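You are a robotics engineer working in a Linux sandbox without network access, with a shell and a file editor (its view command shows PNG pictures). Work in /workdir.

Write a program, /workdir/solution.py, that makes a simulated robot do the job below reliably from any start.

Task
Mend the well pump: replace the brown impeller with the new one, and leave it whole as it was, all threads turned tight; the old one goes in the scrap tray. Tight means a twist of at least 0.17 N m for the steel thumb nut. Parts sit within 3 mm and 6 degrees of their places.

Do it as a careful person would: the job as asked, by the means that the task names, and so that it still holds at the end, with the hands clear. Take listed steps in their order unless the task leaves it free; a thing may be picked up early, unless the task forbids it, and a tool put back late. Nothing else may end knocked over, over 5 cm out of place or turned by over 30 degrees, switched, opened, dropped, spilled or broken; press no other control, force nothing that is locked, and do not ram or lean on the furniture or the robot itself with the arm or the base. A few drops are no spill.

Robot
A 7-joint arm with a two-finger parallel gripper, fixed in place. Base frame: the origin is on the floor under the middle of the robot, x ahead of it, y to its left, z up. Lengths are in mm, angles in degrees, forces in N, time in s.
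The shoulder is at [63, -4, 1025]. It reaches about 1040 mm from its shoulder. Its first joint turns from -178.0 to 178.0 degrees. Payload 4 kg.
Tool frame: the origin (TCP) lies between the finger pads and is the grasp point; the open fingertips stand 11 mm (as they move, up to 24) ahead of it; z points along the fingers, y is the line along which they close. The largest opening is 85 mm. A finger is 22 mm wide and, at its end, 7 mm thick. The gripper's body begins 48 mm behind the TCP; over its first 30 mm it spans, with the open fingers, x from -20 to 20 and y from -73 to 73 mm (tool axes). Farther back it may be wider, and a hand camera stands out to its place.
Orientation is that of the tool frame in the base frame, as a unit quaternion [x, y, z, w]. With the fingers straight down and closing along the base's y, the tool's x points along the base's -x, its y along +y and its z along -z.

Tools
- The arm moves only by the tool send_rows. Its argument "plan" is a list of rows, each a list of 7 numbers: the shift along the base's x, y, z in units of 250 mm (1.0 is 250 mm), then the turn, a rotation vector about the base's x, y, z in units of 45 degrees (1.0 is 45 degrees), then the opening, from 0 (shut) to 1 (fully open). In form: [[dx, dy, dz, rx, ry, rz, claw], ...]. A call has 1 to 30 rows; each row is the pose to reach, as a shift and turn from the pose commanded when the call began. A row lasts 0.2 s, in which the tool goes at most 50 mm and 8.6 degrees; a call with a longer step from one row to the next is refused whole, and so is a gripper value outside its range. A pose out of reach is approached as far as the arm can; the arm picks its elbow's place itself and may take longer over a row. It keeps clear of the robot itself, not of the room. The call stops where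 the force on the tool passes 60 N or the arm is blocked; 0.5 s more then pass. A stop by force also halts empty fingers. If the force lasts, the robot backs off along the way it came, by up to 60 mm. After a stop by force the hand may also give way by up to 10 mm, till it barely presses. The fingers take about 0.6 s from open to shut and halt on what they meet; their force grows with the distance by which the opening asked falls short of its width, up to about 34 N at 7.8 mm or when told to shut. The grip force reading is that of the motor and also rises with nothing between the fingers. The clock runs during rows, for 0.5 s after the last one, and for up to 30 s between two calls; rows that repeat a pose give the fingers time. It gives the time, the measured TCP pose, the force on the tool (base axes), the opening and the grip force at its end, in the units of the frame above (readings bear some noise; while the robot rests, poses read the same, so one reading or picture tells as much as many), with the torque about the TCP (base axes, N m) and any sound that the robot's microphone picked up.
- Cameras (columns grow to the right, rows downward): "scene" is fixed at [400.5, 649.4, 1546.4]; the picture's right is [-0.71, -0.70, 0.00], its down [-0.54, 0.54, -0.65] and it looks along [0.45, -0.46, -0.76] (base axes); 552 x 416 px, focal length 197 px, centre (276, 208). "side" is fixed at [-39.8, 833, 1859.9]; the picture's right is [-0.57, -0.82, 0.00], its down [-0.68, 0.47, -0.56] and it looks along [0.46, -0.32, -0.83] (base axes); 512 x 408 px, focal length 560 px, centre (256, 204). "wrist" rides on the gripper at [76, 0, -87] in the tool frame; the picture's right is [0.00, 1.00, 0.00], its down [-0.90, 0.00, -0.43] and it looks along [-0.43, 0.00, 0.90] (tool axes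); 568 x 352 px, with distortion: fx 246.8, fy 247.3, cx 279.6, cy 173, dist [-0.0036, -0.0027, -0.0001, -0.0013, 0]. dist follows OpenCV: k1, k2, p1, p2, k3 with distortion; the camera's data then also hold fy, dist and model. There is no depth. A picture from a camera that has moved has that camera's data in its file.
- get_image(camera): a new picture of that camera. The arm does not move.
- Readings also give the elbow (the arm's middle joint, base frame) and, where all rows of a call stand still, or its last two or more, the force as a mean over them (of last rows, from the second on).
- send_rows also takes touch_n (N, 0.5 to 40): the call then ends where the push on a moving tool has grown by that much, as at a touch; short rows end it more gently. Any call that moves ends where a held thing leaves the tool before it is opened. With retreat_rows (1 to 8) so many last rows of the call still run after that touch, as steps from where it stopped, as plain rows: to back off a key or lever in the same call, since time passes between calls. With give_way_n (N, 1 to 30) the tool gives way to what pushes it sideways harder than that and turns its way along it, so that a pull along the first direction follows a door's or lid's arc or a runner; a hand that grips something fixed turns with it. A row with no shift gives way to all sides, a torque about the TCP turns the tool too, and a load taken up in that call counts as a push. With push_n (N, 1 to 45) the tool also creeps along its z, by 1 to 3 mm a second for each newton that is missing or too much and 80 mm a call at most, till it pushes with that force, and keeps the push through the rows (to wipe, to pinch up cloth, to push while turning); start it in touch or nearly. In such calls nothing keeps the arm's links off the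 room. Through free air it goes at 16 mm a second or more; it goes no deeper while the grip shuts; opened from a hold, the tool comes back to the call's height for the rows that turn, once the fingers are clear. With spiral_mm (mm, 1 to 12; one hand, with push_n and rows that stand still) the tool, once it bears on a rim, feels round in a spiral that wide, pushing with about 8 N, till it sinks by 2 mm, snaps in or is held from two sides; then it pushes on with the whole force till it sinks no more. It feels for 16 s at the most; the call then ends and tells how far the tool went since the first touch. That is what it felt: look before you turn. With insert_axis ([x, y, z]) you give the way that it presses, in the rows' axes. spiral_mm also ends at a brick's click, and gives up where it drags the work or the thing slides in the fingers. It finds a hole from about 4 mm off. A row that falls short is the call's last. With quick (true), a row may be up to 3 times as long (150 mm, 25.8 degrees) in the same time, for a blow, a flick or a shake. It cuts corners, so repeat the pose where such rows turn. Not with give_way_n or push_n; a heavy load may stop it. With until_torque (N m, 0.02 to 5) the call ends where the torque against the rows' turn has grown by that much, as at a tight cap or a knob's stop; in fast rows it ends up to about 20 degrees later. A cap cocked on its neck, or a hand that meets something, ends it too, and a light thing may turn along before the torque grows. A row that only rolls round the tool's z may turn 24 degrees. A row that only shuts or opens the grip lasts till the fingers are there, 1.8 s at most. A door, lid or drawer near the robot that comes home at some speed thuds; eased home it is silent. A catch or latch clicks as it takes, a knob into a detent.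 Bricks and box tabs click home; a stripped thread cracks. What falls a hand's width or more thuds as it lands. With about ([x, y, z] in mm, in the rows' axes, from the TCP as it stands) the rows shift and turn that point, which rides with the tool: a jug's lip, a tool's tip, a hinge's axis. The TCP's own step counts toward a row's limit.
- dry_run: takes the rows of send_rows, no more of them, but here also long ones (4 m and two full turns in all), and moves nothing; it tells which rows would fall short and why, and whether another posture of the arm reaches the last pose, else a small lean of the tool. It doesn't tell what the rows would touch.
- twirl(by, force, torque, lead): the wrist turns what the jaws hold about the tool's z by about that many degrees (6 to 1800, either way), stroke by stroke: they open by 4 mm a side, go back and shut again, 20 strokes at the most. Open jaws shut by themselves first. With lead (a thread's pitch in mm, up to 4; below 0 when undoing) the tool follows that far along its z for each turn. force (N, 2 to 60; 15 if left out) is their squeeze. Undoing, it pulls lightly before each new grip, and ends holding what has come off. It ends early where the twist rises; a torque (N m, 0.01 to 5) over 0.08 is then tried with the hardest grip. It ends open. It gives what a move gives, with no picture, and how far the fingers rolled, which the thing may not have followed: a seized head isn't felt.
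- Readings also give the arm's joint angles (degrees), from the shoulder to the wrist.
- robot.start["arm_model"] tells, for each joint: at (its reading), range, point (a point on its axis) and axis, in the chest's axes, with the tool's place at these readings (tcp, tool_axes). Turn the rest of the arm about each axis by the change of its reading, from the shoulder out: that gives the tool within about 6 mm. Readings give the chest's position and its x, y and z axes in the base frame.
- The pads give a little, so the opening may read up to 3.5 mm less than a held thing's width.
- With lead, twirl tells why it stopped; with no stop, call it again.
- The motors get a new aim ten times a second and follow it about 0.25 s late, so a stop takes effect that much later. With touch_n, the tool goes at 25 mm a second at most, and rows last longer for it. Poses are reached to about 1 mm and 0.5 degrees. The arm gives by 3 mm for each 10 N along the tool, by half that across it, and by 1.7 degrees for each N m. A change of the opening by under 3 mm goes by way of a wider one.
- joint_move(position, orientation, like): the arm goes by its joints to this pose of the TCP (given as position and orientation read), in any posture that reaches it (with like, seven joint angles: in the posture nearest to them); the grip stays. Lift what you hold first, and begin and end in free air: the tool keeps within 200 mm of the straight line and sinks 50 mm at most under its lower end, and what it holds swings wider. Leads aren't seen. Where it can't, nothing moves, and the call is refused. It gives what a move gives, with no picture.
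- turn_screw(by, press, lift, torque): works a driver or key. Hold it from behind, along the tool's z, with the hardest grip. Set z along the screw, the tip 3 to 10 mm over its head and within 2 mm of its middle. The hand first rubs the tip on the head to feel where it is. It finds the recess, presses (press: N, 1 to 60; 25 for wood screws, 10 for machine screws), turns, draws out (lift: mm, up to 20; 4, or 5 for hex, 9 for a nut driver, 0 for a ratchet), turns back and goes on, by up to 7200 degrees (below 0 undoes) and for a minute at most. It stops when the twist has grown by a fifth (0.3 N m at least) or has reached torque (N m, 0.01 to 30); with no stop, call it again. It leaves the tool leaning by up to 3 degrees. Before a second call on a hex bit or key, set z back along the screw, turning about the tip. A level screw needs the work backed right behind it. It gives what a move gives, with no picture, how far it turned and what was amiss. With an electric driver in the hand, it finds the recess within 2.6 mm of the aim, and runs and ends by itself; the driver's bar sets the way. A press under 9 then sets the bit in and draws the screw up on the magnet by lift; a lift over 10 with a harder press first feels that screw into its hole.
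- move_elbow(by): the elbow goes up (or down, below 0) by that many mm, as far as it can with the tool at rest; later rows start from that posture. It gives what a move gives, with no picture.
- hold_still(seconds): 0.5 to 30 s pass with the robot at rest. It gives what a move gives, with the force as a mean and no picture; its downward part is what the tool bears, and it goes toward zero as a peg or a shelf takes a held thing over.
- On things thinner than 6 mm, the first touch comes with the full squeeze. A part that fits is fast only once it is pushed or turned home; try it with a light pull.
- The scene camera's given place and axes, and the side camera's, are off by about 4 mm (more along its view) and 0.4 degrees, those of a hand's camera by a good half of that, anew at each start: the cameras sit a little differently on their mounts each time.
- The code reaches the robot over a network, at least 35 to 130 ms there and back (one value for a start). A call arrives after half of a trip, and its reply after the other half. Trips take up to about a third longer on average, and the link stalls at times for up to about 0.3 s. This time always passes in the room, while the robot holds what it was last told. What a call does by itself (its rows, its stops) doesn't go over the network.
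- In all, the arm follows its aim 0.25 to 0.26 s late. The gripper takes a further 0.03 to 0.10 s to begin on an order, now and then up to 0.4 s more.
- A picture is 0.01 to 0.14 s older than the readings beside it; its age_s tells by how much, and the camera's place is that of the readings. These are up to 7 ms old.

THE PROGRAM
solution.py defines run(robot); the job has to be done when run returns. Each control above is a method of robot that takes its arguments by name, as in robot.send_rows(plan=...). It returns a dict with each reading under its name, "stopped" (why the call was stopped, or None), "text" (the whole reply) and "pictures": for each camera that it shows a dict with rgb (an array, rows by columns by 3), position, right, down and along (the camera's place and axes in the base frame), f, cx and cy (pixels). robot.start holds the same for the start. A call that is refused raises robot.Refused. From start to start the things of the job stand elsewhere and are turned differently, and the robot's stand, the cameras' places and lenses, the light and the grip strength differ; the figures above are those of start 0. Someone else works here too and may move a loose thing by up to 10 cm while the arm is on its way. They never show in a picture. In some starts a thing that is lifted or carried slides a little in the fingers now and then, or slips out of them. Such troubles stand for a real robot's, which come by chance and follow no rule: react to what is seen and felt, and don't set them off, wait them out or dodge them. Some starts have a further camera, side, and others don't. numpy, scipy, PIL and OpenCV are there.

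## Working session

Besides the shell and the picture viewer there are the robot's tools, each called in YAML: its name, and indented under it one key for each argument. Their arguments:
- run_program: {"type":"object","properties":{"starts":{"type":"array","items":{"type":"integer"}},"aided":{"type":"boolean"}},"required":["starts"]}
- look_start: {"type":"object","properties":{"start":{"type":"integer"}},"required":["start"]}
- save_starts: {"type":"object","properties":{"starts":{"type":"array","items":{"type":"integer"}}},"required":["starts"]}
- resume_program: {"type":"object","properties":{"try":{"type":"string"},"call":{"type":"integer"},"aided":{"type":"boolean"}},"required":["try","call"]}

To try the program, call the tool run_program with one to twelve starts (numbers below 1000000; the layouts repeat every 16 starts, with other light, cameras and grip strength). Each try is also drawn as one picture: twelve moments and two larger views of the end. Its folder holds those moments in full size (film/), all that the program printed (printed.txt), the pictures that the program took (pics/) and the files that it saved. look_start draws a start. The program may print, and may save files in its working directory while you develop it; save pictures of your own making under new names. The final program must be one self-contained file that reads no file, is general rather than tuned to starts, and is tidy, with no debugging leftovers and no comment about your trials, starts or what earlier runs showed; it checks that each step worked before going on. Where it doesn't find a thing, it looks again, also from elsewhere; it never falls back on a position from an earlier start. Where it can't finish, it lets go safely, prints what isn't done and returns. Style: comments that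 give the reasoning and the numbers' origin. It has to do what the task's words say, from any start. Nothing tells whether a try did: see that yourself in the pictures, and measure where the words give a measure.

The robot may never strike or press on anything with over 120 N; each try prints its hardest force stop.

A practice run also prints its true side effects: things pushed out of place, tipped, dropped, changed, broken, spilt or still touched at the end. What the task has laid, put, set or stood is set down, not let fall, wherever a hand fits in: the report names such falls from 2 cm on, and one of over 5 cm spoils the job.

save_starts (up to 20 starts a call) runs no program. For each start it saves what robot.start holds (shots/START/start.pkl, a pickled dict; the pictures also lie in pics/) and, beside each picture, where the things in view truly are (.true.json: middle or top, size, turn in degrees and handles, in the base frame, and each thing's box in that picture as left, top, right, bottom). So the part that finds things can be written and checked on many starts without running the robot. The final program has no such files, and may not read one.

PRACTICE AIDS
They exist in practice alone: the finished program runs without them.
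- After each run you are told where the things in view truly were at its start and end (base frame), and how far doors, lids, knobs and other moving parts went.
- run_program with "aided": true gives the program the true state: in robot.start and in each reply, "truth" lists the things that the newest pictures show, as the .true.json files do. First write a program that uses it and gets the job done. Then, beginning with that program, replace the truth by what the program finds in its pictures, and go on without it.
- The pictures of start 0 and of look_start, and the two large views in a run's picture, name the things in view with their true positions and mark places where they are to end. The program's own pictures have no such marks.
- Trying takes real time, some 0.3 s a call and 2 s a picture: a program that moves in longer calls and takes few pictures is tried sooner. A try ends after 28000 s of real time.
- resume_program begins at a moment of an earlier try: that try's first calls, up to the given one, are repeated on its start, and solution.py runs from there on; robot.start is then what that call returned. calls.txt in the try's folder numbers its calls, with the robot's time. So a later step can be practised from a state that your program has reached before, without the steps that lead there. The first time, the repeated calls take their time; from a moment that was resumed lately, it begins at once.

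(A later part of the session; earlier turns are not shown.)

```bash
cd /workdir && cat src/c_view.py src/d_survey.py
```

```text
# ---------------------------------------------------------------- pictures

def pick(image, pixels):
    """The image's values at these (column, row) places, interpolated; 0 outside of it."""
    flat = pixels.reshape(-1, 2).astype(np.float32)
    flat = np.vstack([flat, np.zeros((512 - len(flat) % 512, 2), np.float32)]).reshape(-1, 512, 2)
    values = cv2.remap(image, flat, None, cv2.INTER_LINEAR).reshape(-1, *image.shape[2:])
    return values[:pixels[..., 0].size].reshape(pixels.shape[:-1] + image.shape[2:])


def ramp(value, low, high):
    return np.clip((value - low) / (high - low), 0, 1)


class View:
    """One picture with its camera. mount is the camera's error: a shift and a turn in its axes."""

    FAIR_EDGE = 0.03  # slope of the log brightness per pixel; the grain gives about 0.005

    def __init__(self, picture, mount=np.zeros(6), tool=None, opening=85.0):
        axes = np.array([picture['right'], picture['down'], picture['along']], float).T
        self.told = Pose(picture['position'], Rotation.from_matrix(axes))
        self.focal = np.array([picture['f'], picture.get('fy', picture['f'])])
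        self.centre = np.array([picture['cx'], picture['cy']])
        self.lens = picture.get('dist', np.zeros(5))
        self.tool, self.opening = tool, opening
        self.remount(mount)
        # Most of any picture is grey table and wall, which gives the camera's colour cast.
        rgb = np.asarray(picture['rgb'], np.float32)[..., :3]
        grey = rgb[(np.ptp(rgb, axis=2) < 0.3 * rgb.max(2)) & (rgb.min(2) > 70)]
        cast = np.median(grey / grey.mean(1, keepdims=True), 0) if len(grey) > 500 else np.ones(3)
        self.rgb = (rgb / cast).astype(np.float32)
        logs = cv2.GaussianBlur(np.log(self.rgb + 25), (0, 0), 0.6)
        gx, gy = (cv2.Scharr(logs, -1, *order) / 32 for order in ((1, 0), (0, 1)))
        self.slopes = np.dstack([(gx * gx).mean(2), (gx * gy).mean(2), (gy * gy).mean(2)])
        self.nearness = np.zeros(rgb.shape[:2], np.float32)

    def remount(self, mount):
        self.camera = self.told * Pose(mount[:3], spin(mount[3:]))

    def pixels(self, points):
        seen = (np.asarray(points, float) - self.camera.place) @ self.camera.turn.as_matrix()
        x, y = (np.clip(seen[..., k] / np.maximum(seen[..., 2], 1), -2, 2) for k in (0, 1))
        k1, k2, p1, p2, k3 = self.lens
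        r = x * x + y * y
        gain = 1 + r * (k1 + r * (k2 + r * k3))
        bent = np.stack([x * gain + 2 * p1 * x * y + p2 * (r + 2 * x * x),
                         y * gain + 2 * p2 * x * y + p1 * (r + 2 * y * y)], -1)
        return bent * self.focal + self.centre

    def within(self, pixels):
        return ((pixels > 3) & (pixels < np.array(self.rgb.shape[1::-1]) - 4)).all(-1)

    def cover(self, points):
        """Take note of things that stand in the picture, given as points on their skins."""
        pixels = self.pixels(points)
        inside = self.within(pixels)
        columns, rows = np.rint(pixels[inside]).astype(int).T
        self.nearness[:] = 0
        np.maximum.at(self.nearness, (rows, columns),
                      1 / np.linalg.norm(points[inside] - self.camera.place, axis=1))
        self.nearness = cv2.dilate(self.nearness, np.ones((7, 7), np.uint8))

    def shows(self, points):
        """Which points are in the picture, and not behind those things or the robot's own hand."""
        pixels = self.pixels(points)
        distance = np.linalg.norm(points - self.camera.place, axis=-1)
        clear = self.within(pixels) & (pick(self.nearness, pixels) * (distance - 8) < 1)
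        if self.tool is None:
            return clear
        half, tip = self.opening / 2, fingertip(self.opening)
        boxes = [([-22, -45, -90], [22, 45, -43])]  # the palm
        for side in (-1, 1):  # each pad and its links, a little over their size
            for x, near, far, low in ((12.5, half - 0.3, half + 10, tip + 1.5),
                                      (16, half + 2, half + 21, tip - 20),
                                      (21, min(half, 5), 75, tip - 40)):
                boxes.append(([-x, min(side * near, side * far), -60],
                              [x, max(side * near, side * far), low]))
        into = self.tool.inverse()
        eye = into(self.camera.place)
        sight = into(points) - eye + 1e-9
        for corners in boxes:
            a, b = ((np.array(corner) - eye) / sight for corner in corners)
            enter, leave = np.minimum(a, b).max(-1), np.maximum(a, b).min(-1)
            clear &= (enter > leave) | (enter > 1) | (leave < 0)
        return clear

    def tint(self, name):
        """How well each pixel has one of the job's colours, from 0 to 1."""
        r, g, b = np.moveaxis(self.rgb / (self.rgb.sum(2, keepdims=True) + 30), 2, 0)
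        green = (g - b) / (np.abs(r - b) + 0.01)  # 0 for red, 1 for yellow
        return {'blue': lambda: ramp(b - r, 0.08, 0.16) * ramp(g - r, 0.03, 0.07),
                'red': lambda: ramp(r - g, 0.15, 0.25) * ramp(green, 0.25, 0.15),
                'brown': lambda: ramp(r - b, 0.1, 0.2) * ramp(green, 0.15, 0.25) * ramp(green, 0.6, 0.5),
                'brass': lambda: ramp(r - b, 0.1, 0.2) * ramp(green, 0.45, 0.55)}[name]().astype(np.float32)

    def bare(self, seeds):
        """The pixels of bare table: the smooth patches of one hue that hold many of the seeds."""
        logs = cv2.GaussianBlur(np.log(self.rgb + 25), (0, 0), 1.2)
        slope = np.hypot(*(np.abs(cv2.Scharr(logs, -1, *order)).mean(2) / 32 for order in ((1, 0), (0, 1))))
        hue = cv2.GaussianBlur(logs[..., ::2] - logs[..., 1:2], (0, 0), 2)
        smooth = slope < 0.014  # soft shadows stay under this
        columns, rows = self.pixels(seeds[self.shows(seeds)]).astype(int).T
        rows, columns = rows[smooth[rows, columns]], columns[smooth[rows, columns]]
        if len(rows) < 20:
            return np.zeros(smooth.shape, np.float32)
        smooth &= np.linalg.norm(hue - np.median(hue[rows, columns], 0), axis=2) < 0.045
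        patches, count = ndimage.label(ndimage.binary_opening(smooth, iterations=2))
        votes = np.bincount(patches[rows, columns], minlength=count + 1)
        votes[0] = 0
        return (votes > 0.2 * votes.max())[patches].astype(np.float32)

    def edge(self, pixels, normals):
        """The picture's slope across an edge that is thought to be here, and along it."""
        xx, xy, yy = np.moveaxis(pick(self.slopes, pixels), -1, 0)
        across = xx * normals[..., 0] ** 2 + 2 * xy * normals.prod(-1) + yy * normals[..., 1] ** 2
        return np.sqrt(np.maximum(across, 0)), np.sqrt(np.maximum(xx + yy - across, 0))

    def outline(self, shape, pose):
        """The shape's edge points as it would stand at pose, and their normals in the picture."""
        points, ways = shape.outline(pose.inverse()(self.camera.place))
        points, ways = pose(points), pose.turn.apply(ways)
        ways = self.pixels(points + ways) - self.pixels(points)
        return points, ways[:, ::-1] * [1, -1] / (np.linalg.norm(ways, axis=1)[:, None] + 1e-9)

    def match(self, shape, pose, shifts=np.zeros((1, 3))):
        """For each shift of the pose: how much of the shape's outline is there, from 0 to 1."""
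        points, normals = self.outline(shape, pose)
        shown = self.shows(points)
        if shown.sum() < 8:
            return np.zeros(len(shifts))
        across, along = self.edge(self.pixels(points[shown] + shifts[:, None]), normals[shown])
        sharp = np.maximum(across - 1.5 * along, 0)
        # What is mostly hidden can't score well.
        return (sharp / (sharp + self.FAIR_EDGE)).sum(1) / max(shown.sum(), 0.6 * len(shown))

    def search(self, shape, poses, reach, step=1.0, plane=np.eye(3)[:2]):
        """The best (match, pose) among these poses, each slid up to reach within a plane."""
        line = np.arange(-int(reach / step), int(reach / step) + 1) * step
        shifts = np.array([(a, b) for a in line for b in line]) @ plane
        scores = np.array([self.match(shape, pose, shifts) for pose in poses])
        which, where = np.unravel_index(scores.argmax(), scores.shape)
        return scores.max(), poses[which].shifted(shifts[where])

    def fit(self, shape, pose, spread, axes=Rotation.identity()):
        """Draw the outline onto the nearest edges. spread tells how far off the pose may be:
        three shifts and three turns (about the shape's middle) in the given axes."""
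        middle = pose([0, 0, shape.height / 2])

        def moved(amounts):
            shift, turn = (axes.apply(x) for x in np.reshape(amounts * spread, (2, 3)))
            return Pose(middle + shift, spin(turn)) * Pose(-middle)

        amounts, offsets = np.zeros(6), np.arange(-3, 3.01, 0.25)
        for window in (2.5, 1.8, 1.3, 1.3):
            points, normals = self.outline(shape, moved(amounts) * pose)
            shown = self.shows(points)
            points, normals = points[shown], normals[shown]
            if len(points) < 8:
                break
            pixels = self.pixels(points)
            across, along = self.edge(pixels[:, None] + normals[:, None] * offsets[:, None],
                                      normals[:, None])
            across = ndimage.gaussian_filter1d(across, 1.6, axis=1)
            peaks = np.maximum(across - along, 0) * (across == ndimage.maximum_filter1d(across, 5, 1))
            peaks[:, [0, -1]] = 0
            peaks = peaks / (peaks + self.FAIR_EDGE) * np.exp(-(offsets / window) ** 2 / 2)
            gaps, trust = offsets[peaks.argmax(1)], peaks.max(1)
            back = moved(amounts).inverse()(points)
            effect = np.stack([((self.pixels(moved(amounts + 0.01 * e)(back)) - pixels) * normals).sum(1)
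                               for e in np.eye(6)], 1) / 0.01
            change = np.zeros(6)
            for _ in range(6):
                # Neighbouring points err alike, so each counts as good to only a pixel.
                weighted = effect.T * trust / (1 + ((gaps - effect @ change) / (window / 3)) ** 2)
                change = np.linalg.solve(weighted @ effect + np.eye(6), weighted @ gaps - amounts)
            amounts += change
        return moved(amounts) * pose


class Grid:
    """Square cells on a level plane, round a middle."""

    def __init__(self, middle, reach, cell):
        self.cell, self.corner = cell, np.array(middle[:2]) - reach
        self.x, self.y = np.indices((int(2 * reach / cell) + 1,) * 2) * cell + self.corner[:, None, None]

    def at(self, z):
        return np.dstack([self.x, self.y, np.full(self.x.shape, float(z))])

    def place(self, index, z):
        return np.array([self.x.flat[index], self.y.flat[index], z])

    def cells(self, points):
        """The rows and columns of the cells under these points."""
        index = np.rint((points[..., :2] - self.corner) / self.cell).astype(int)
        return tuple(np.moveaxis(np.clip(index, 0, len(self.x) - 1), -1, 0))

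    def away(self, mask):
        """Each cell's distance from the nearest one in the mask."""
        return ndimage.distance_transform_edt(~mask) * self.cell if mask.any() else np.full(mask.shape, 1e3)

    def off(self, place):
        return np.hypot(self.x - place[0], self.y - place[1])

    def outside(self, pose, long, wide):
        """Each cell's distance from an oblong at this pose (below 0: inside)."""
        over = np.abs(pose.inverse()(self.at(pose.place[2]))[..., :2]) - [long / 2, wide / 2]
        return np.linalg.norm(np.maximum(over, 0), axis=2) + np.minimum(over.max(2), 0)

    def stamp(self, yaw, long, wide, rim=0):
        """A filter for the mean over an oblong, or with rim over a band that runs round it."""
        small = Grid([0, 0], self.cell * math.ceil((math.hypot(long, wide) / 2 + 2 * rim) / self.cell),
                     self.cell)
        gap = small.outside(upright([0, 0, 0], yaw), long, wide)
        weights = np.abs(gap - rim) <= rim / 2 if rim else ramp(gap, self.cell / 2, -self.cell / 2)
        return (weights / weights.sum()).astype(np.float32)


def spot_pump(views, grid, heights, yaws):
    """The best (score, pose) for a blue plate with a brass bar high over it. The leaflet's
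    drawings have both colours too, but not at both heights."""
    tints = [(view.tint('blue'), view.tint('brass')) for view in views]
    best = 0.0, None
    stamps = [(grid.stamp(yaw, *PLATE[:2]), grid.stamp(yaw, *PLATE[:2], rim=16), grid.stamp(yaw, 90, 30))
              for yaw in yaws]
    for z in heights:
        planes = [(pick(blue, view.pixels(grid.at(z + PLATE[2]))),
                   pick(brass, view.pixels(grid.at(z + NUT_SEAT))))
                  for view, (blue, brass) in zip(views, tints)]
        for yaw, (plate, band, bar) in zip(yaws, stamps):
            score = np.mean([np.sqrt(np.maximum(cv2.filter2D(blue, -1, plate) - cv2.filter2D(blue, -1, band), 0)
                                     * np.maximum(cv2.filter2D(brass, -1, bar), 0))
                             for blue, brass in planes], 0)
            if score.max() > best[0]:
                best = score.max(), upright(grid.place(score.argmax(), z), yaw)
    return best


def calibrate(views, pump):
    """Find the hand camera's mounting error and the pump's pose together, from the round marks
    that several views share. Gives (mount, pose, the marks' miss in pixels)."""
    screws = [(SCREW, np.array(place, float)) for place in SCREWS]
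    tops = [(NUT, np.array([u, 0.0, NUT_SEAT])) for u in (-ROD_SPAN, ROD_SPAN)]
    tops.append((SPOUT, np.array([0.0, 0.0, HEAD_SEAT + HEAD.height - SPOUT.height])))
    body = np.vstack([HEAD.cloud + HEAD_SEAT * UP, SLEEVE.cloud + SLEEVE_SEAT * UP]
                     + [NUT.cloud + place for _, place in tops[:2]])
    state = np.r_[np.zeros(6), pump.place, pump.yaw]
    spread = np.array([2.5] * 3 + [0.3] * 3)  # how far such a camera is said to be off

    def apply(state):
        for view in views:
            view.remount(state[:6])
        return upright(state[6:9], state[9])

    def misses(state):
        pose = apply(state)
        return np.ravel([view.pixels(pose(mark)) - pixel for view, mark, pixel in sightings])

    # The screws stand alone on the blue, so they can be told from far off; the rest follows.
    for marks, reach in ((screws, 12), (screws + tops, 4), (screws + tops, 1)):
        pump, sightings = apply(state), []
        for view in views:
            view.cover(pump(body))
            for shape, place in marks:
                score, pose = view.search(shape, [pump * Pose(place)], reach, 0.7)
                if score > 0.45:
                    top = shape.height * UP
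                    pose = view.fit(shape, pose, [1, 1, 0, 0, 0, 0])
                    sightings.append((view, place + top, view.pixels(pose(top))))
        if len(sightings) < 6:
            return np.zeros(6), pump, math.inf
        for scale in (3, 1, 0.3):
            state = least_squares(lambda s: np.r_[misses(s), 0.3 * s[:6] / spread], state,
                                  loss='cauchy', f_scale=scale).x
    miss = np.linalg.norm(misses(state).reshape(-1, 2), axis=1)
    calibrate.dbg = sightings, misses(state).reshape(-1, 2)
    # Of the marks in all views, a dozen must agree.
    return state[:6], apply(state), np.sort(miss)[11] if len(miss) > 11 else math.inf
```

```bash
cd /workdir && cat src/e_hand.py src/f_bench.py
```

```text
# ---------------------------------------------------------------- the arm

def hand_down(place, yaw):
    """The tool with its fingers straight down; yaw is the way that its camera looks."""
    return Pose(place, spin(yaw * UP) * Rotation.from_quat([0, 1, 0, 0]))


def facing(tool):
    """The yaw of a tool, also of one that leans."""
    return heading(tool.turn.apply([0, 1, 0])) - 90


class Hand:
    """Moves the tool. Rows count from the pose last commanded, so that one is kept in aim."""

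    TWIST = 150  # the last joint ends at 175 degrees
    REACH = 725  # from the shoulder to the wrist; the arm is straight at 737
    WRIST = 310  # behind the TCP

    def __init__(self, robot):
        self.robot, self.now = robot, robot.start
        first, second = np.array(self.now['arm_model']['point'][:2])
        self.shoulder = np.array(self.now['chest position']) + [*first[:2], second[2]]
        self.aim, self.asked = self.pose, 85.0
        self.mount = np.zeros(6)
        self.load = None  # the part that is in the fingers

    @property
    def pose(self):
        return Pose(self.now['position'], Rotation.from_quat(self.now['orientation']))

    @property
    def opening(self):
        return self.now['opening']

    def bearing(self, place):
        return heading(place - self.shoulder)

    def twist(self, tool):
        """About where the last joint stands for this pose; 0 with the camera on the far side."""
        return wrap(facing(tool) - self.bearing(tool.place) + 180)

    def twisted(self, place, twist):
        return hand_down(place, self.bearing(place) + 180 + twist)

    def reaches(self, tool):
        return (abs(self.twist(tool)) <= self.TWIST + 5
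                and length(tool([0, 0, -self.WRIST]) - self.shoulder) <= self.REACH)

    def within_reach(self, place):
        """The place, drawn in toward the robot as far as a hand that points down needs."""
        out = place - self.shoulder
        most = math.sqrt(max((self.REACH - 5) ** 2 - (out[2] + self.WRIST) ** 2, 1))
        return place - out * [1, 1, 0] * max(0, 1 - most / length(out[:2]))

    def send(self, steps, opening=None, **options):
        """Run rows of (shift, rotation vector). Tells whether they ran to their end."""
        self.asked = self.asked if opening is None else min(opening, 85)
        self.now = self.robot.send_rows(
            plan=[[*map(float, np.r_[shift / 250, turn / 45, self.asked / 85])] for shift, turn in steps],
            **options)
        shift, turn = steps[-1]
        self.aim = Pose(self.aim.place + shift, spin(turn) * self.aim.turn)
        short = self.now['stopped'] or 'out of reach' in self.now['text']
        if short or 'push_n' in options:
            self.aim = self.pose
        if self.load and self.opening < self.load.gripped - 5:
            raise Slipped
        return not short

    def move(self, goal, opening=None, step=45, rest=0, **options):
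        """Straight to the goal, turning the way round that spares the last joint."""
        joint = self.now['joint angles'][6]
        turn = (self.twist(goal) - joint - wrap(self.twist(self.aim) - joint)
                + wrap(self.bearing(goal.place) - self.bearing(self.aim.place)))
        if abs(self.twist(goal)) > self.TWIST + 15:
            turn = wrap(turn)
        start = self.aim
        lean = (spin(-turn * UP) * goal.turn * start.turn.inv()).as_rotvec(degrees=True)
        count = math.ceil(max(length(goal.place - start.place) / step, (abs(turn) + length(lean)) / 8.3, 1))
        path = [Pose(start.place + (goal.place - start.place) * t, spin(turn * t * UP) * spin(lean * t) * start.turn)
                for t in np.arange(1, count + 1) / count]
        batch = 20 if abs(turn) > 150 else 27  # a rotation vector must stay under half a turn
        while path:
            steps = [(p.place - self.aim.place, (p.turn * self.aim.turn.inv()).as_rotvec(degrees=True))
                     for p in path[:batch]]
            path = path[batch:]
            if not self.send(steps + steps[-1:] * (0 if path else rest), opening, **options):
                return False
        return True

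    def settle(self):
        """Put the aim right, in free air. Half of the miss is taken for its error; the rest is
        the joints' friction, which leaves the tool up to a millimetre off, each time another way."""
        lean = (self.pose.turn * self.aim.turn.inv()).as_rotvec(degrees=True)
        self.aim = Pose((self.aim.place + self.pose.place) / 2, spin(lean / 2) * self.aim.turn)

    def fly(self, goal, opening=None, step=45):
        """Through free air, to rest at the goal."""
        for _ in range(2):
            self.move(goal, opening, step, rest=1)
            if length(self.pose.place - goal.place) < 4 or 'out of reach' in self.now['text']:
                return
            self.aim = self.pose
        if length(self.pose.place - goal.place) > 8:
            raise Failed('the arm is held up')

    def rise(self, by, step=12, **options):
        return self.move(self.aim.shifted(by * UP), step=step, **options)

    def creep(self, goal, heights):
        """Down by way of these heights over the goal. Tells whether nothing was touched."""
        for height in heights:
            if not self.move(goal.shifted(height * UP), step=5, touch_n=8):
                return False
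            self.settle()
        return True

    def roll(self, angle, rise=0.0, step=12, **options):
        """Turn about the tool's axis, anticlockwise from above, and rise meanwhile."""
        count = math.ceil(abs(angle) / step)
        return self.send([(-self.aim.axis * rise * t, -self.aim.axis * angle * t)
                          for t in np.arange(1, count + 1) / count], **options)

    def fingers(self, opening):
        if opening:
            self.load = None
        self.send([(np.zeros(3), np.zeros(3))], opening)

    def twist_felt(self):
        """The steady twist against a clockwise turn, as the mean of three noisy readings."""
        readings = [self.now] + [self.robot.hold_still(seconds=0.5) for _ in range(2)]
        return float(np.mean([reading['ft_torque'][2] for reading in readings]))

    def look(self):
        picture = self.robot.get_image(camera='wrist')['pictures']['wrist']
        return View(picture, self.mount, self.pose, self.opening)


# ---------------------------------------------------------------- the table and what is on it

class Part:
    """A loose thing. hold is the TCP's height over its underside when it is gripped: the tips
    then end 2 to 4 mm over whatever is under them. seat is its pose in the pump."""

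    KINDS = {NUT: (28, 24), HEAD: (46.5, 32), SLEEVE: (81, 54), DIFFUSER: (26, 46), IMPELLER: (33.5, 16),
             TRAY: (0, 0)}

    def __init__(self, name, shape, seat=None, colour=None):
        self.name, self.shape, self.colour = name, shape, colour
        self.hold, self.width = self.KINDS[shape]
        self.seat = self.pose = seat   # pose is None while it is held or lost
        self.last = seat or Pose([0, 0, 0])
        self.gripped = self.width  # the opening that was read on it
        self.held = None           # its pose in the tool's axes
        self.yaw = None            # the tool's yaw when it last let go of it or took it from the pump

    @property
    def gape(self):
        """The opening with which the fingers go round it."""
        return self.width + 14


def hand_discs(opening):
    """The hand seen from below, as discs: x, y, radius, and the underside's height over the TCP."""
    half = opening / 2
    discs = [(0, 0, 22, 45), (0, 0, 45, 78), (-22, 0, 34, 78), (58, 0, 24, 72), (80, 0, 24, 72), (0, 0, 58, 130)]
    for side in (-1, 1):
        discs += [(0, side * (half + 3), 11, -fingertip(opening)), (0, side * (half + 8), 15, -2),
                  (0, side * (half + 18), 20, 20), (0, side * 27, 22, 45), (0, side * 53, 22, 45)]
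    return np.array(discs, float)


def turned_to_bore(view, pose):
    """An impeller's pose, turned to where the flats of its six-sided bore show in the view."""
    top = Pose((IMPELLER.height - HUB.height) * UP)
    turns = [pose * upright([0, 0, 0], yaw) for yaw in range(-30, 30, 2)]
    _, bore = view.search(HUB, [turn * top for turn in turns], 0.8, 0.4)
    return Pose(pose.place, bore.turn)


class Bench:
    """A map of the table round the pump: where it is bare, and how high things stand."""

    def __init__(self, pump, hand):
        self.pump, self.hand, self.z = pump, hand, pump.place[2]
        self.grid = Grid(pump.place, 480, 4)
        self.top = np.zeros(self.grid.x.shape, bool)  # the cells that are known to be table
        self.things = []
        gap = self.grid.outside(pump, *PLATE[:2])
        self.seeds = self.grid.at(self.z)[(gap > 15) & (gap < 70)]

    def bare(self, view):
        seeds = self.grid.at(self.z)[self.grid.away(~self.top) > 20][::7] if self.top.any() else self.seeds
        return view.bare(seeds)

    def survey(self, views):
        self.top |= np.any([pick(self.bare(view), view.pixels(self.grid.at(self.z))) > 0.5 for view in views], 0)

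    def skins(self, skip=None):
        """Points all over the things whose poses are known."""
        return np.vstack([self.pump(BASE.cloud)] + [thing.pose(thing.shape.cloud) for thing in self.things
                                                    if thing.pose is not None and thing is not skip])

    def stands(self, skip=None):
        """How high those things stand over each cell."""
        heights, points = np.zeros(self.top.shape), self.skins(skip)
        np.maximum.at(heights, self.grid.cells(points), points[:, 2] - self.z)
        return heights

    def claim(self):
        """There is table under the known things too."""
        self.top |= self.grid.away(ndimage.binary_fill_holes(self.stands() > 0)) < 16

    def heights(self, skip=None):
        """The same with the unknown. Between the robot and the table there is air. The rest may
        be the leaflet, which leans back and so rises by less than 2 mm in each one."""
        grid, shoulder = self.grid, self.hand.shoulder
        radius = grid.off(shoulder)
        sector = np.degrees(np.arctan2(grid.y - shoulder[1], grid.x - shoulder[0])).astype(int) % 360
        nearest = np.full(360, 1e4)
        np.minimum.at(nearest, sector[self.top], radius[self.top])
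        air = (radius < nearest[sector] + 10) & (nearest[sector] < 1e4)
        return np.maximum(self.stands(skip), 2 * grid.away(self.top | air))

    def room(self, heights, places, yaws, opening):
        """The least gap between the hand and anything, for each yaw and each place of the TCP."""
        discs = hand_discs(opening)
        gaps = np.full((len(yaws), len(places)), 1e3)
        for over in np.unique(discs[:, 3]):
            away = self.grid.away(heights > max(places[0, 2] - self.z + over - 6, 5))
            for x, y, radius, _ in discs[discs[:, 3] == over]:
                out = np.array([-x * level(yaw) + y * level(yaw + 90) for yaw in yaws])
                gaps = np.minimum(gaps, away[self.grid.cells(places + out[:, None])] - radius)
        return gaps

    def best_yaw(self, part, place, yaws):
        """Of these yaws for the hand at this place: one with room, and early in the list."""
        gaps = self.room(self.heights(part), np.array([place]), yaws, part.gape)[:, 0]
        twisted = [abs(self.hand.twist(hand_down(place, yaw))) > Hand.TWIST + 5 for yaw in yaws]
        return yaws[np.argmax(np.minimum(gaps, 15) - 0.02 * np.arange(len(yaws)) - 1e3 * np.array(twisted))]

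    def parking(self, part, keep_clear):
        """A place for the TCP to set the part down, and the yaw to do it with: near the pump, on
        bare table, with room for the hand, and not close to where the hand still has to work."""
        grid, heights = self.grid, self.heights(part)
        free = grid.away(~self.top | (heights > 0))
        radius = grid.off(self.hand.shoulder)
        yaws = facing(self.hand.aim) + np.arange(-180, 180, 15)
        tall = part.shape.height > 40
        for margin in (26, 18, 10, 5):
            fits = (free > min(part.shape.radius, 28) + margin) & (radius > 300) & (radius < 650)
            for place in keep_clear:
                fits &= grid.off(place) > (50 if tall else 15) + 2.5 * margin
            places = grid.at(self.z + part.hold)[fits]
            if not len(places):
                continue
            gaps = self.room(heights, places, yaws, part.gape)
            if part.shape is HEAD:  # its ears lie along the line on which the fingers close
                for u in (-ROD_SPAN, ROD_SPAN):
                    ears = places + u * np.array([level(yaw + 90) for yaw in yaws])[:, None]
                    gaps = np.minimum(gaps, free[grid.cells(ears)] - 24)
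            out = places - self.hand.shoulder
            twist = wrap(yaws[:, None] - np.degrees(np.arctan2(out[:, 1], out[:, 0])) + 180)
            cost = (np.linalg.norm(places - self.pump.place, axis=1)
                    + 0.25 * np.abs(twist - self.hand.twist(self.hand.aim)))
            cost[(gaps < 0.7 * margin) | (np.abs(twist) > Hand.TWIST - 10)] = np.inf
            if np.isfinite(cost.min()):
                which, where = np.unravel_index(cost.argmin(), cost.shape)
                return places[where], yaws[which]
        raise Failed(f'there is no room on the table for the {part.name}')

    def find_tray(self, views):
        """The pose of the red oblong in these views, or None."""
        grid, best = self.grid, (0.7, None)
        for view in views:
            red = pick(view.tint('red'), view.pixels(grid.at(self.z + TRAY.height - 8)))
            for yaw in range(0, 180, 10):
                score = (cv2.filter2D(red, -1, grid.stamp(yaw, *TRAY_SIZE))
                         - cv2.filter2D(red, -1, grid.stamp(yaw, *TRAY_SIZE, rim=8)))
                if score.max() > best[0]:
                    best = score.max(), upright(grid.place(score.argmax(), self.z), yaw)
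        return best[1]

    def looks_like(self, part, view, pose):
        """Whether the thing at this pose has the part's colour."""
        points = pose(part.shape.cloud)
        points = points[view.shows(points)]
        if len(points) < 20:
            return False
        pixels = view.pixels(points)
        for colour in ('brown', 'brass', 'red', 'blue'):
            if (pick(view.tint(colour), pixels).mean() > 0.4) != (colour == part.colour):
                return False
        table = view.rgb[self.bare(view) > 0]
        shade = np.median(pick(view.rgb, pixels)) / np.median(table) if len(table) else 1
        return {'white': shade > 0.85, 'black': shade < 0.7}.get(part.colour, True)

    def settle_on(self, part, view, place, reach):
        """(match, pose) of the part standing on the table within reach of this place."""
        shape, place = part.shape, np.array([*place[:2], self.z])
        yaws = np.arange(0, 180, 4) if shape is HEAD else np.zeros(1)
        _, pose = view.search(shape, [upright(place, yaw) for yaw in yaws + part.last.yaw], reach, 1.5)
        pose = view.fit(shape, pose, [1.5, 1.5, 0, 0, 0, 3 * (shape is HEAD)])
        return view.match(shape, pose)[0], pose

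    def find(self, part, view, around=None, reach=1e3):
        """The best (match, pose) for the part among the lumps on the table in this view."""
        grid, size = self.grid, min(part.shape.radius, 28)
        view.cover(self.skins(part))
        bare = pick(self.bare(view), view.pixels(grid.at(self.z + part.shape.height / 2)))
        lump = ((1 - cv2.filter2D(bare, -1, grid.stamp(0, 1.4 * size, 1.4 * size)))
                * cv2.filter2D(bare, -1, grid.stamp(0, 2 * size + 8, 2 * size + 8, rim=8)))
        lump *= (grid.away(self.top) < 40) & view.shows(grid.at(self.z + part.shape.height / 2))
        if around is not None:
            lump *= grid.off(around) < reach
        best = 0.0, None
        for _ in range(6):
            if lump.max() < 0.25:
                break
            place = grid.place(lump.argmax(), self.z)
            lump[grid.off(place) < size + 8] = 0
            score, pose = self.settle_on(part, view, place, 9 + part.shape.height / 6)
            if score > best[0] and self.looks_like(part, view, pose):
                best = score, pose
        return best
```

```bash
cd /workdir && cat src/g_job.py
```

```text
# ---------------------------------------------------------------- the job

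class Job:
    SURE = 0.5     # the match of a part that is in plain view; other things give under 0.45
    HOVER = 45     # over the grip: the part shows whole between the open fingers
    STROKE = 2 * Hand.TWIST
    PITCH = 1.0    # of the M6 rods
    TURNS = 6      # for which a nut is on its thread
    SHORT = 0.25   # the gap under a nut that is run down but not yet tightened
    TIGHT = 0.25   # N m: the 0.17 asked for, and three times the noise of a reading

    def __init__(self, robot):
        self.robot, self.hand = robot, Hand(robot)
        self.bench = None
        self.left = ['find the pump', 'open the pump', 'scrap the brown impeller', 'fit the new impeller',
                     'close the pump', 'tighten the nuts']

    def run(self):
        self.survey()
        self.left.pop(0)
        off = self.strip()
        old = off.pop()
        self.left.pop(0)
        self.carry(old, self.scrap)
        self.left.pop(0)
        self.new.seat, self.new.yaw = old.seat, old.yaw
        self.carry(self.new, self.refit)
        self.left.pop(0)
        while off[-1].shape is not NUT:
            self.carry(off.pop(), self.refit)
        self.left.pop(0)
        for nut in reversed(off):
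            self.carry(nut, self.screw_on)
        self.tighten_all()
        self.left.pop(0)

    def carry(self, part, deliver):
        """Bring the part where it belongs. If it slips out of the fingers, get it back."""
        hand = self.hand
        for _ in range(5):
            try:
                if hand.load is not part:
                    self.fetch(part)
                return deliver(part)
            except Slipped:
                print(f'The {part.name} has slipped out of the fingers.')
                hand.load, part.pose = None, None
                self.seek(part, hand.pose.place)
        raise Failed(f'the {part.name} keeps slipping')

    # ------------------------------------------------------------ finding things

    def find_pump(self):
        """Roughly where the pump stands, and the two views that bear it out."""
        hand = self.hand
        height = hand.pose.place[2]
        views = [View(picture) for picture in self.robot.start['pictures'].values()]
        ahead = hand.bearing(hand.pose.place)
        for aside in (None, 0, 35, -35, 70, -70, 105, -105):
            if aside is not None:
                place = hand.shoulder + 450 * level(np.clip(ahead + aside, -170, 170))
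                hand.fly(hand.twisted(hand.within_reach(np.array([*place[:2], height])), 140), 85)
                views = [hand.look(), View(self.robot.get_image(camera='scene')['pictures']['scene'])]
            score, pump = spot_pump(views, Grid(hand.shoulder, 900, 10), range(500, 941, 20), range(0, 180, 15))
            if score < 0.1:
                continue
            # From two sides, with the pump in the middle of the picture and the hand over the leaflet.
            views = []
            for twist in sorted((-120, 120), key=lambda t: abs(t - hand.twist(hand.aim))):
                yaw = hand.bearing(pump.place) + 180 + twist
                place = pump.place - 85 * level(yaw)
                place[2] = max(place[2] + 330, height - 130)
                hand.fly(hand_down(hand.within_reach(place), yaw), 85)
                views.append(hand.look())
            score, pump = spot_pump(views, Grid(pump.place, 220, 4), pump.place[2] + np.arange(-72, 73, 6),
                                    pump.yaw + np.arange(-16, 17, 4))
            if score > 0.3:
                return pump, views
        raise Failed('the pump is not to be seen')

    def survey(self):
        hand = self.hand
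        pump, views = self.find_pump()
        # Close views from all round: what the camera's error does to one, it undoes in the opposite one.
        for twists in ((135, 45, -45, -135), (100, 0, -100)):
            for twist in np.array(twists) * np.sign(hand.twist(hand.aim)):
                yaw = hand.bearing(pump.place) + 180 + twist
                tool = hand_down(hand.within_reach(pump.place + 35 * level(yaw) + 210 * UP), yaw)
                if hand.aim.place[2] > tool.place[2] + 40:
                    hand.fly(tool.shifted(30 * UP))
                    if not hand.move(tool, step=5, touch_n=6):
                        raise Failed('something stands higher than the pump should')
                hand.fly(tool)
                views.append(hand.look())
            hand.mount, found, miss = calibrate(views, pump)
            if miss < 1:
                break
        else:
            raise Failed('the pump does not look as it should')
        pump = self.touch_height(found)
        for view in views:
            view.remount(hand.mount)

        self.bench = bench = Bench(pump, hand)
        self.nuts = [Part('nut', NUT, pump * Pose([u, 0, NUT_SEAT])) for u in (-ROD_SPAN, ROD_SPAN)]
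        self.head = Part('head', HEAD, pump * Pose(HEAD_SEAT * UP), 'brass')
        self.sleeve = Part('sleeve', SLEEVE, pump * Pose(SLEEVE_SEAT * UP))
        self.stages = [(Part('diffuser', DIFFUSER, pump * Pose((DIFFUSER_SEAT + STAGE * k) * UP), 'black'),
                        Part('impeller', IMPELLER, pump * Pose((IMPELLER_SEAT + STAGE * k) * UP), 'white'))
                       for k in reversed(range(STAGES))]
        self.tray, self.new = Part('scrap tray', TRAY), Part('new impeller', IMPELLER, colour='white')
        bench.things = [*self.nuts, self.head, self.sleeve, *sum(self.stages, ()), self.tray, self.new]
        bench.survey(views)
        self.tray.pose = bench.find_tray(views) or self.seek_tray(pump.place)
        score, self.new.pose = max((bench.find(self.new, view) for view in views), key=lambda found: found[0])
        if score < self.SURE:
            self.seek(self.new, pump.place)
        bench.claim()

    def touch_height(self, pump):
        """Pictures from straight above can't tell the table's height from the camera's. The shut
        fingertips on a nut's top can; the pump's pose and the camera's mount are put right by it."""
        hand = self.hand
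        top = min((pump([u, 0, NUT_SEAT + NUT.height]) for u in (-ROD_SPAN, ROD_SPAN)),
                  key=lambda place: length(place - hand.shoulder))
        error = self.touch(top)
        hand.mount[:3] += error * hand.look().camera.turn.inv().apply(UP)
        return pump.shifted(error * UP)

    def touch(self, top):
        """Feel with the shut fingertips how much higher than this place a nut's top is."""
        hand = self.hand
        touching = hand.twisted(top + fingertip(0) * UP, hand.twist(hand.aim))
        hand.fly(touching.shifted(42 * UP))
        hand.fingers(0)
        hand.fly(touching.shifted(13 * UP), step=15)
        if hand.rise(-26, step=2, touch_n=4):
            raise Failed('no nut is felt where it should be')
        error = hand.pose.place[2] - touching.place[2]
        hand.rise(42)
        return error

    def vantages(self, place):
        """Views of the table from high up: first round this place, then to both sides of the pump."""
        hand, bench = self.hand, self.bench
        side = level(hand.bearing(bench.pump.place) + 90)
        now = float(np.clip(hand.twist(hand.aim), -120, 120))
        for target, twist in [(place, now), (place, now - math.copysign(100, now)), (place, -now),
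                              (bench.pump.place + 230 * side, -90), (bench.pump.place - 230 * side, 90),
                              (bench.pump.place, 0)]:
            yaw = hand.bearing(target) + 180 + twist
            over = hand.within_reach(np.array([*target[:2], bench.z + 320]) - 40 * level(yaw))
            self.travel(hand.twisted(over, twist), None if hand.load else 85)
            view = hand.look()
            bench.survey([view])
            yield view

    def seek_tray(self, place):
        for view in self.vantages(place):
            pose = self.bench.find_tray([view])
            if pose:
                return pose
        raise Failed('the scrap tray is not to be seen')

    def seek(self, part, place):
        part.pose = None
        for view in self.vantages(place):
            score, pose = self.bench.find(part, view)
            if score > self.SURE:
                part.pose = pose
                return
        raise Failed(f'the {part.name} is not to be seen')

    def look_for(self, part):
        view = self.hand.look()
        view.cover(self.bench.skins(part))
        return view

    def feel_of(self, part):
        """Measure how the part sits in the fingers, in case it has slid."""
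        view, tool = self.look_for(part), self.hand.pose
        shape, pose = part.shape, tool * part.held
        pose = view.fit(shape, pose, [1.5, 0.3, 1.5, 0.5, 3, 2 * (shape is HEAD)], tool.turn)
        if shape is IMPELLER:
            pose = turned_to_bore(view, pose)
        seen = tool.inverse() * pose
        self.dbg = view.match(shape, pose)[0], seen
        if length(seen.place - part.held.place) > 1.5 or length(seen.axis - part.held.axis) > 0.06:
            part.held = seen
        elif shape is IMPELLER:
            part.held = part.held * upright([0, 0, 0], (part.held.inverse() * seen).yaw)

    # ------------------------------------------------------------ carrying things

    def clear_height(self):
        """The TCP's height at which the fingers and their load pass over the pump."""
        hang = self.hand.load.hold if self.hand.load else fingertip(0)
        return self.bench.z + self.bench.stands().max() + hang + 14

    def travel(self, goal, opening=None):
        """Up, across, and down to the goal."""
        hand, height = self.hand, self.clear_height()
        if hand.aim.place[2] < height - 3 and not hand.rise(height - hand.aim.place[2], step=15):
            if hand.now['stopped']:
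                raise Failed('the hand is held down')
        if goal.place[2] < height:
            hand.fly(goal.shifted((height - goal.place[2]) * UP), opening)
        hand.fly(goal, opening, step=45 if goal.place[2] >= height else 25)

    def grip(self, part, yaw):
        """From over the part, go down and shut the fingers on it. Tells whether they have it."""
        hand = self.hand
        goal = hand_down(part.pose.place + part.hold * UP, yaw)
        hand.fingers(part.gape)
        if hand.creep(goal, (10, 4, 0)) or hand.pose.place[2] < goal.place[2] + 2:
            hand.fingers(0)
            if abs(hand.opening - part.width + 1) < 3.5:
                held = hand.pose.inverse() * part.pose
                part.held = held.shifted([0, -held.place[1], 0])  # the fingers centre it
                part.gripped, part.last, part.pose, hand.load = hand.opening, part.pose, None, part
                return True
            hand.fingers(part.gape)
        hand.rise(self.HOVER)
        return False

    def let_go(self, part, pose):
        self.hand.fingers(part.gape)
        part.pose = part.last = pose
        self.hand.rise(self.HOVER)

    def tool_for(self, part, place, yaw):
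        """The tool's pose, at about this yaw, in which the held part stands upright at the place."""
        turn = hand_down(place, yaw).turn
        axis = (turn * part.held.turn).apply(UP)
        turn = Rotation.align_vectors([UP], [axis])[0] * turn
        return Pose(place - turn.apply(part.held.place), turn)

    def set_down(self, part, place, yaw):
        """Lower the held part till it bears, and let go. Not if it bears too high or not at all."""
        hand = self.hand
        goal = self.tool_for(part, place, yaw)
        self.travel(goal.shifted(25 * UP))
        touched = not hand.move(goal.shifted(-12 * UP), step=3, touch_n=4)
        if not touched or hand.pose.place[2] > goal.place[2] + 12:
            return False
        pose = hand.pose * part.held
        part.yaw_down = yaw
        self.let_go(part, upright([*pose.place[:2], place[2]], pose.yaw))
        return True

    def park(self, part):
        for _ in range(4):
            place, yaw = self.bench.parking(part, [thing.pose.place for thing in (self.new, self.tray)])
            if self.set_down(part, place - part.hold * UP, yaw):
                return
            self.bench.top[self.bench.grid.off(place) < 35] = False
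        raise Failed(f'the {part.name} could not be set down')

    def fetch(self, part):
        """Pick the part up from the table, wherever it stands by now."""
        hand, bench = self.hand, self.bench
        for _ in range(8):
            place = part.pose.place + part.hold * UP
            if part.shape is HEAD:
                yaws = part.pose.yaw + np.array([90, -90])
            else:
                yaws = getattr(part, 'yaw_down', facing(hand.aim)) + np.array(sorted(range(-180, 180, 10), key=abs))
            yaw = bench.best_yaw(part, place, yaws)
            # Look from the height of the pump, and again from close by: someone may have moved it.
            for height in (self.clear_height(), place[2] + self.HOVER):
                self.travel(hand_down(hand.within_reach(np.array([*place[:2], height])), yaw), part.gape)
                view = self.look_for(part)
                score, pose = bench.settle_on(part, view, part.pose.place, 8)
                if score < self.SURE - 0.1 or not bench.looks_like(part, view, pose):
                    self.seek(part, place)
                    break
                if part.shape is IMPELLER:
                    pose = turned_to_bore(view, pose)
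                part.pose = pose
            else:
                if part.shape is HEAD:
                    yaw += wrap(pose.yaw + 90 - yaw, 180)
                if self.grip(part, yaw):
                    return
        raise Failed(f'the {part.name} could not be picked up')

    # ------------------------------------------------------------ taking the pump apart

    def strip(self):
        """Take parts off, down to the brown impeller, which stays in the hand. Gives them in order."""
        for nut in self.nuts:
            self.screw_off(nut)
            self.carry(nut, self.park)
        off = list(self.nuts)
        for part in (self.head, self.sleeve, *sum(self.stages, ())):
            self.take(part, self.yaw_at_pump(part))
            off.append(part)
            if part.colour == 'brown':
                return off
            self.carry(part, self.park)
        raise Failed('there is no brown impeller in the pump')

    def yaw_at_pump(self, part):
        """The head is taken by two flats of its boss. The others are taken across the line of the
        rods, and 30 degrees off it, so that neither rod hides them from the camera."""
        hand, pump = self.hand, self.bench.pump
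        turns = (90, -90) if part.shape is HEAD else (30, -30, 150, -150)
        return min(pump.yaw + np.array(turns), key=lambda yaw: abs(hand.twist(hand_down(pump.place, yaw))))

    def take(self, part, yaw):
        """Grip a part that sits in the pump."""
        for _ in range(3):
            self.travel(hand_down(part.seat.place + (part.hold + self.HOVER) * UP, yaw), part.gape)
            view = self.look_for(part)
            part.pose = view.fit(part.shape, part.seat, [1, 1, 0, 0, 0, 1.0 * (part.shape is HEAD)])
            if part.shape is IMPELLER:
                part.colour = 'brown'
                if not self.bench.looks_like(part, view, part.pose):
                    part.colour = 'white'
            if self.grip(part, yaw):
                part.yaw = yaw
                return
        raise Failed(f'the {part.name} could not be gripped')

    def pulls_free(self):
        """Pull lightly: 6 mm of the arm's give is about 15 N. If the nut holds, go back."""
        hand = self.hand
        before = hand.pose.place[2]
        hand.rise(6, step=3, rest=1)
        if hand.pose.place[2] > before + 4:
            return True
        hand.rise(-6)
        return False

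    def regrip(self, nut, twist, raised=0.5):
        """Open, turn back to this twist, and shut again; raised is how far the nut is off its seat."""
        hand = self.hand
        goal = hand.twisted(nut.seat.place + (nut.hold + raised) * UP, twist)
        hand.fingers(nut.width + 8)
        hand.settle()
        turn = twist - hand.twist(hand.aim)
        count = math.ceil(abs(turn) / 12) or 1
        hand.send([((goal.place - hand.aim.place) * t, -hand.aim.axis * turn * t)
                   for t in np.arange(1, count + 1) / count])
        hand.fingers(0)
        if abs(hand.opening - nut.width) > 3:
            raise Failed('the nut is not on its rod')

    def screw_off(self, nut):
        hand = self.hand
        self.take(nut, hand.bearing(nut.seat.place) + 180 - Hand.TWIST)
        nut.seat = Pose((nut.seat.place + nut.last.place) / 2, nut.seat.turn)
        for stroke in range(1, 15):
            hand.roll(self.STROKE, self.PITCH * self.STROKE / 360)
            if stroke * self.STROKE > (self.TURNS - 0.5) * 360 and self.pulls_free():
                break
            self.regrip(nut, -Hand.TWIST, self.PITCH * min(stroke * self.STROKE / 360, self.TURNS))
        else:
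            raise Failed('a nut does not come off')
        nut.gripped, hand.load = hand.opening, nut

    def scrap(self, old):
        hand, bench = self.hand, self.bench
        for _ in range(3):
            place = self.tray.pose.place + TRAY_FLOOR * UP
            yaws = facing(hand.aim) + np.array(sorted(range(-180, 180, 15), key=abs))
            yaw = bench.best_yaw(old, place + (old.hold + TRAY.height) * UP, yaws)
            self.travel(hand_down(hand.within_reach(place + (self.clear_height() + 30 - place[2]) * UP), yaw))
            seen = bench.find_tray([hand.look()])
            if seen is None or length(seen.place - self.tray.pose.place) > 15:
                self.tray.pose = self.seek_tray(place)
                continue
            if self.set_down(old, place, yaw):
                return
        raise Failed('the brown impeller could not be laid in the tray')

    # ------------------------------------------------------------ putting the pump together

    def lower_onto(self, part, yaw, meets, home):
        """Lower the held part over its seat. meets is the height of its underside at which it
        first comes on something, and home that at which it is down. Tells whether it got there."""
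        hand, z = self.hand, self.bench.z
        place = np.array([*part.seat.place[:2], z + home])
        entry = max(meets, SHAFT_TOP) - home
        self.travel(self.tool_for(part, place + (entry + 20) * UP, yaw))
        self.feel_of(part)
        if part.shape in (IMPELLER, HEAD):
            period = 60 if part.shape is IMPELLER else 180
            yaw = facing(hand.pose) + wrap(part.seat.yaw - (hand.pose * part.held).yaw, period)
        goal = self.tool_for(part, place, yaw)

        def short():
            return hand.pose.place[2] - goal.place[2]

        hand.creep(goal, [entry + 13, *(meets - home + np.array([9, 5, 2]))])
        hand.move(goal.shifted(-6 * UP), step=3, touch_n=10)
        if short() > 2.5:
            hand.send([(np.zeros(3), np.zeros(3))] * 2, push_n=10, spiral_mm=4)
        if short() > 2.5:
            hand.rise(-short() - 6, step=3, touch_n=10)
        return short() < 2.5

    def refit(self, part):
        hand = self.hand
        home = part.seat.place[2] - self.bench.z
        meets = ROD_TOP - 13 if part.shape is HEAD else SHAFT_TOP if part.shape is IMPELLER else \
            SHAFT_TOP - 9 if part.shape is SLEEVE else home + STAGE
        for _ in range(3):
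            if self.lower_onto(part, part.yaw, meets, home):
                self.let_go(part, part.seat)
                self.look_for(part)
                return
            hand.rise(self.clear_height() - hand.aim.place[2])
        raise Failed(f'the {part.name} does not go home')

    def screw_on(self, nut):
        """Start the nut and run it down till it is just short of the head. If one were tightened
        while the other ear is free, it would lever the head up out of the sleeve."""
        hand = self.hand
        yaw = hand.bearing(nut.seat.place) + 180 + Hand.TWIST
        for _ in range(3):
            if self.lower_onto(nut, yaw, ROD_TOP, NUT_SEAT + self.TURNS * self.PITCH):
                break
            hand.rise(25)
        else:
            raise Failed('a nut does not go on its rod')
        gap = self.TURNS * self.PITCH
        for _ in range(4):
            if gap > (self.TURNS - 1) * self.PITCH:
                hand.rise(-2)  # about 5 N, so that the thread takes
            # The first run stays well short, since only a touch tells where the nut has got to.
            angle = 360 * (gap - (1.5 if gap > 3 else self.SHORT)) / self.PITCH
            while angle > 0:
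                stroke = min(angle, self.STROKE)
                hand.roll(-stroke, -self.PITCH * stroke / 360)
                angle, gap = angle - stroke, gap - self.PITCH * stroke / 360
                if angle > 0:
                    self.regrip(nut, Hand.TWIST, gap)
            self.let_go(nut, nut.seat)
            gap = self.touch(nut.seat([0, 0, NUT.height]))
            if gap < 2 * self.SHORT:
                return
            self.grip_nut(nut, gap)
        raise Failed('a nut does not take its thread')

    def grip_nut(self, nut, raised):
        """Come down on a nut that is on its thread, with a whole stroke ahead."""
        goal = self.hand.twisted(nut.seat.place + (nut.hold + raised) * UP, Hand.TWIST)
        self.travel(goal.shifted(self.HOVER * UP), nut.width + 8)
        if not self.hand.creep(goal, (20, 3)):
            raise Failed('the fingers do not get round a nut')
        self.regrip(nut, Hand.TWIST, raised)

    def tighten(self, nut):
        """Turn in small steps till the nut holds the twist at rest, which grows over some 15
        degrees. Gives how far that was."""
        hand = self.hand
        self.grip_nut(nut, 0.3)
        for angle in range(5, 720, 5):
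            if hand.twist(hand.aim) < 5 - Hand.TWIST:
                self.regrip(nut, Hand.TWIST)
            hand.roll(-5, step=2.5)
            if hand.now['ft_torque'][2] > self.TIGHT and hand.twist_felt() > self.TIGHT:
                self.let_go(nut, nut.seat)
                return angle
        raise Failed('a nut does not get tight')

    def tighten_all(self):
        """Each nut in turn, till one is found still tight after the other was worked on."""
        for count, nut in enumerate(self.nuts * 4):
            if self.tighten(nut) <= 15 and count > 1:
                self.look_for(nut)
                return
        raise Failed('the nuts do not stay tight')

    def withdraw(self):
        """Leave nothing in the hand, and the hand clear."""
        hand = self.hand
        if self.bench is None:
            return
        if hand.load:
            self.park(hand.load)
        hand.fingers(max(hand.asked, hand.opening + 8))
        hand.rise(max(self.clear_height() + 40 - hand.aim.place[2], 1), step=25)


def run(robot):
    job = Job(robot)
    for step in (job.run, job.withdraw):
        try:
            step()
        except (Failed, Slipped, robot.Refused) as trouble:
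            print(f'Stopped: {trouble}.')
    print('Not done: ' + ', '.join(job.left) + '.' if job.left else 'The pump is mended.')
```

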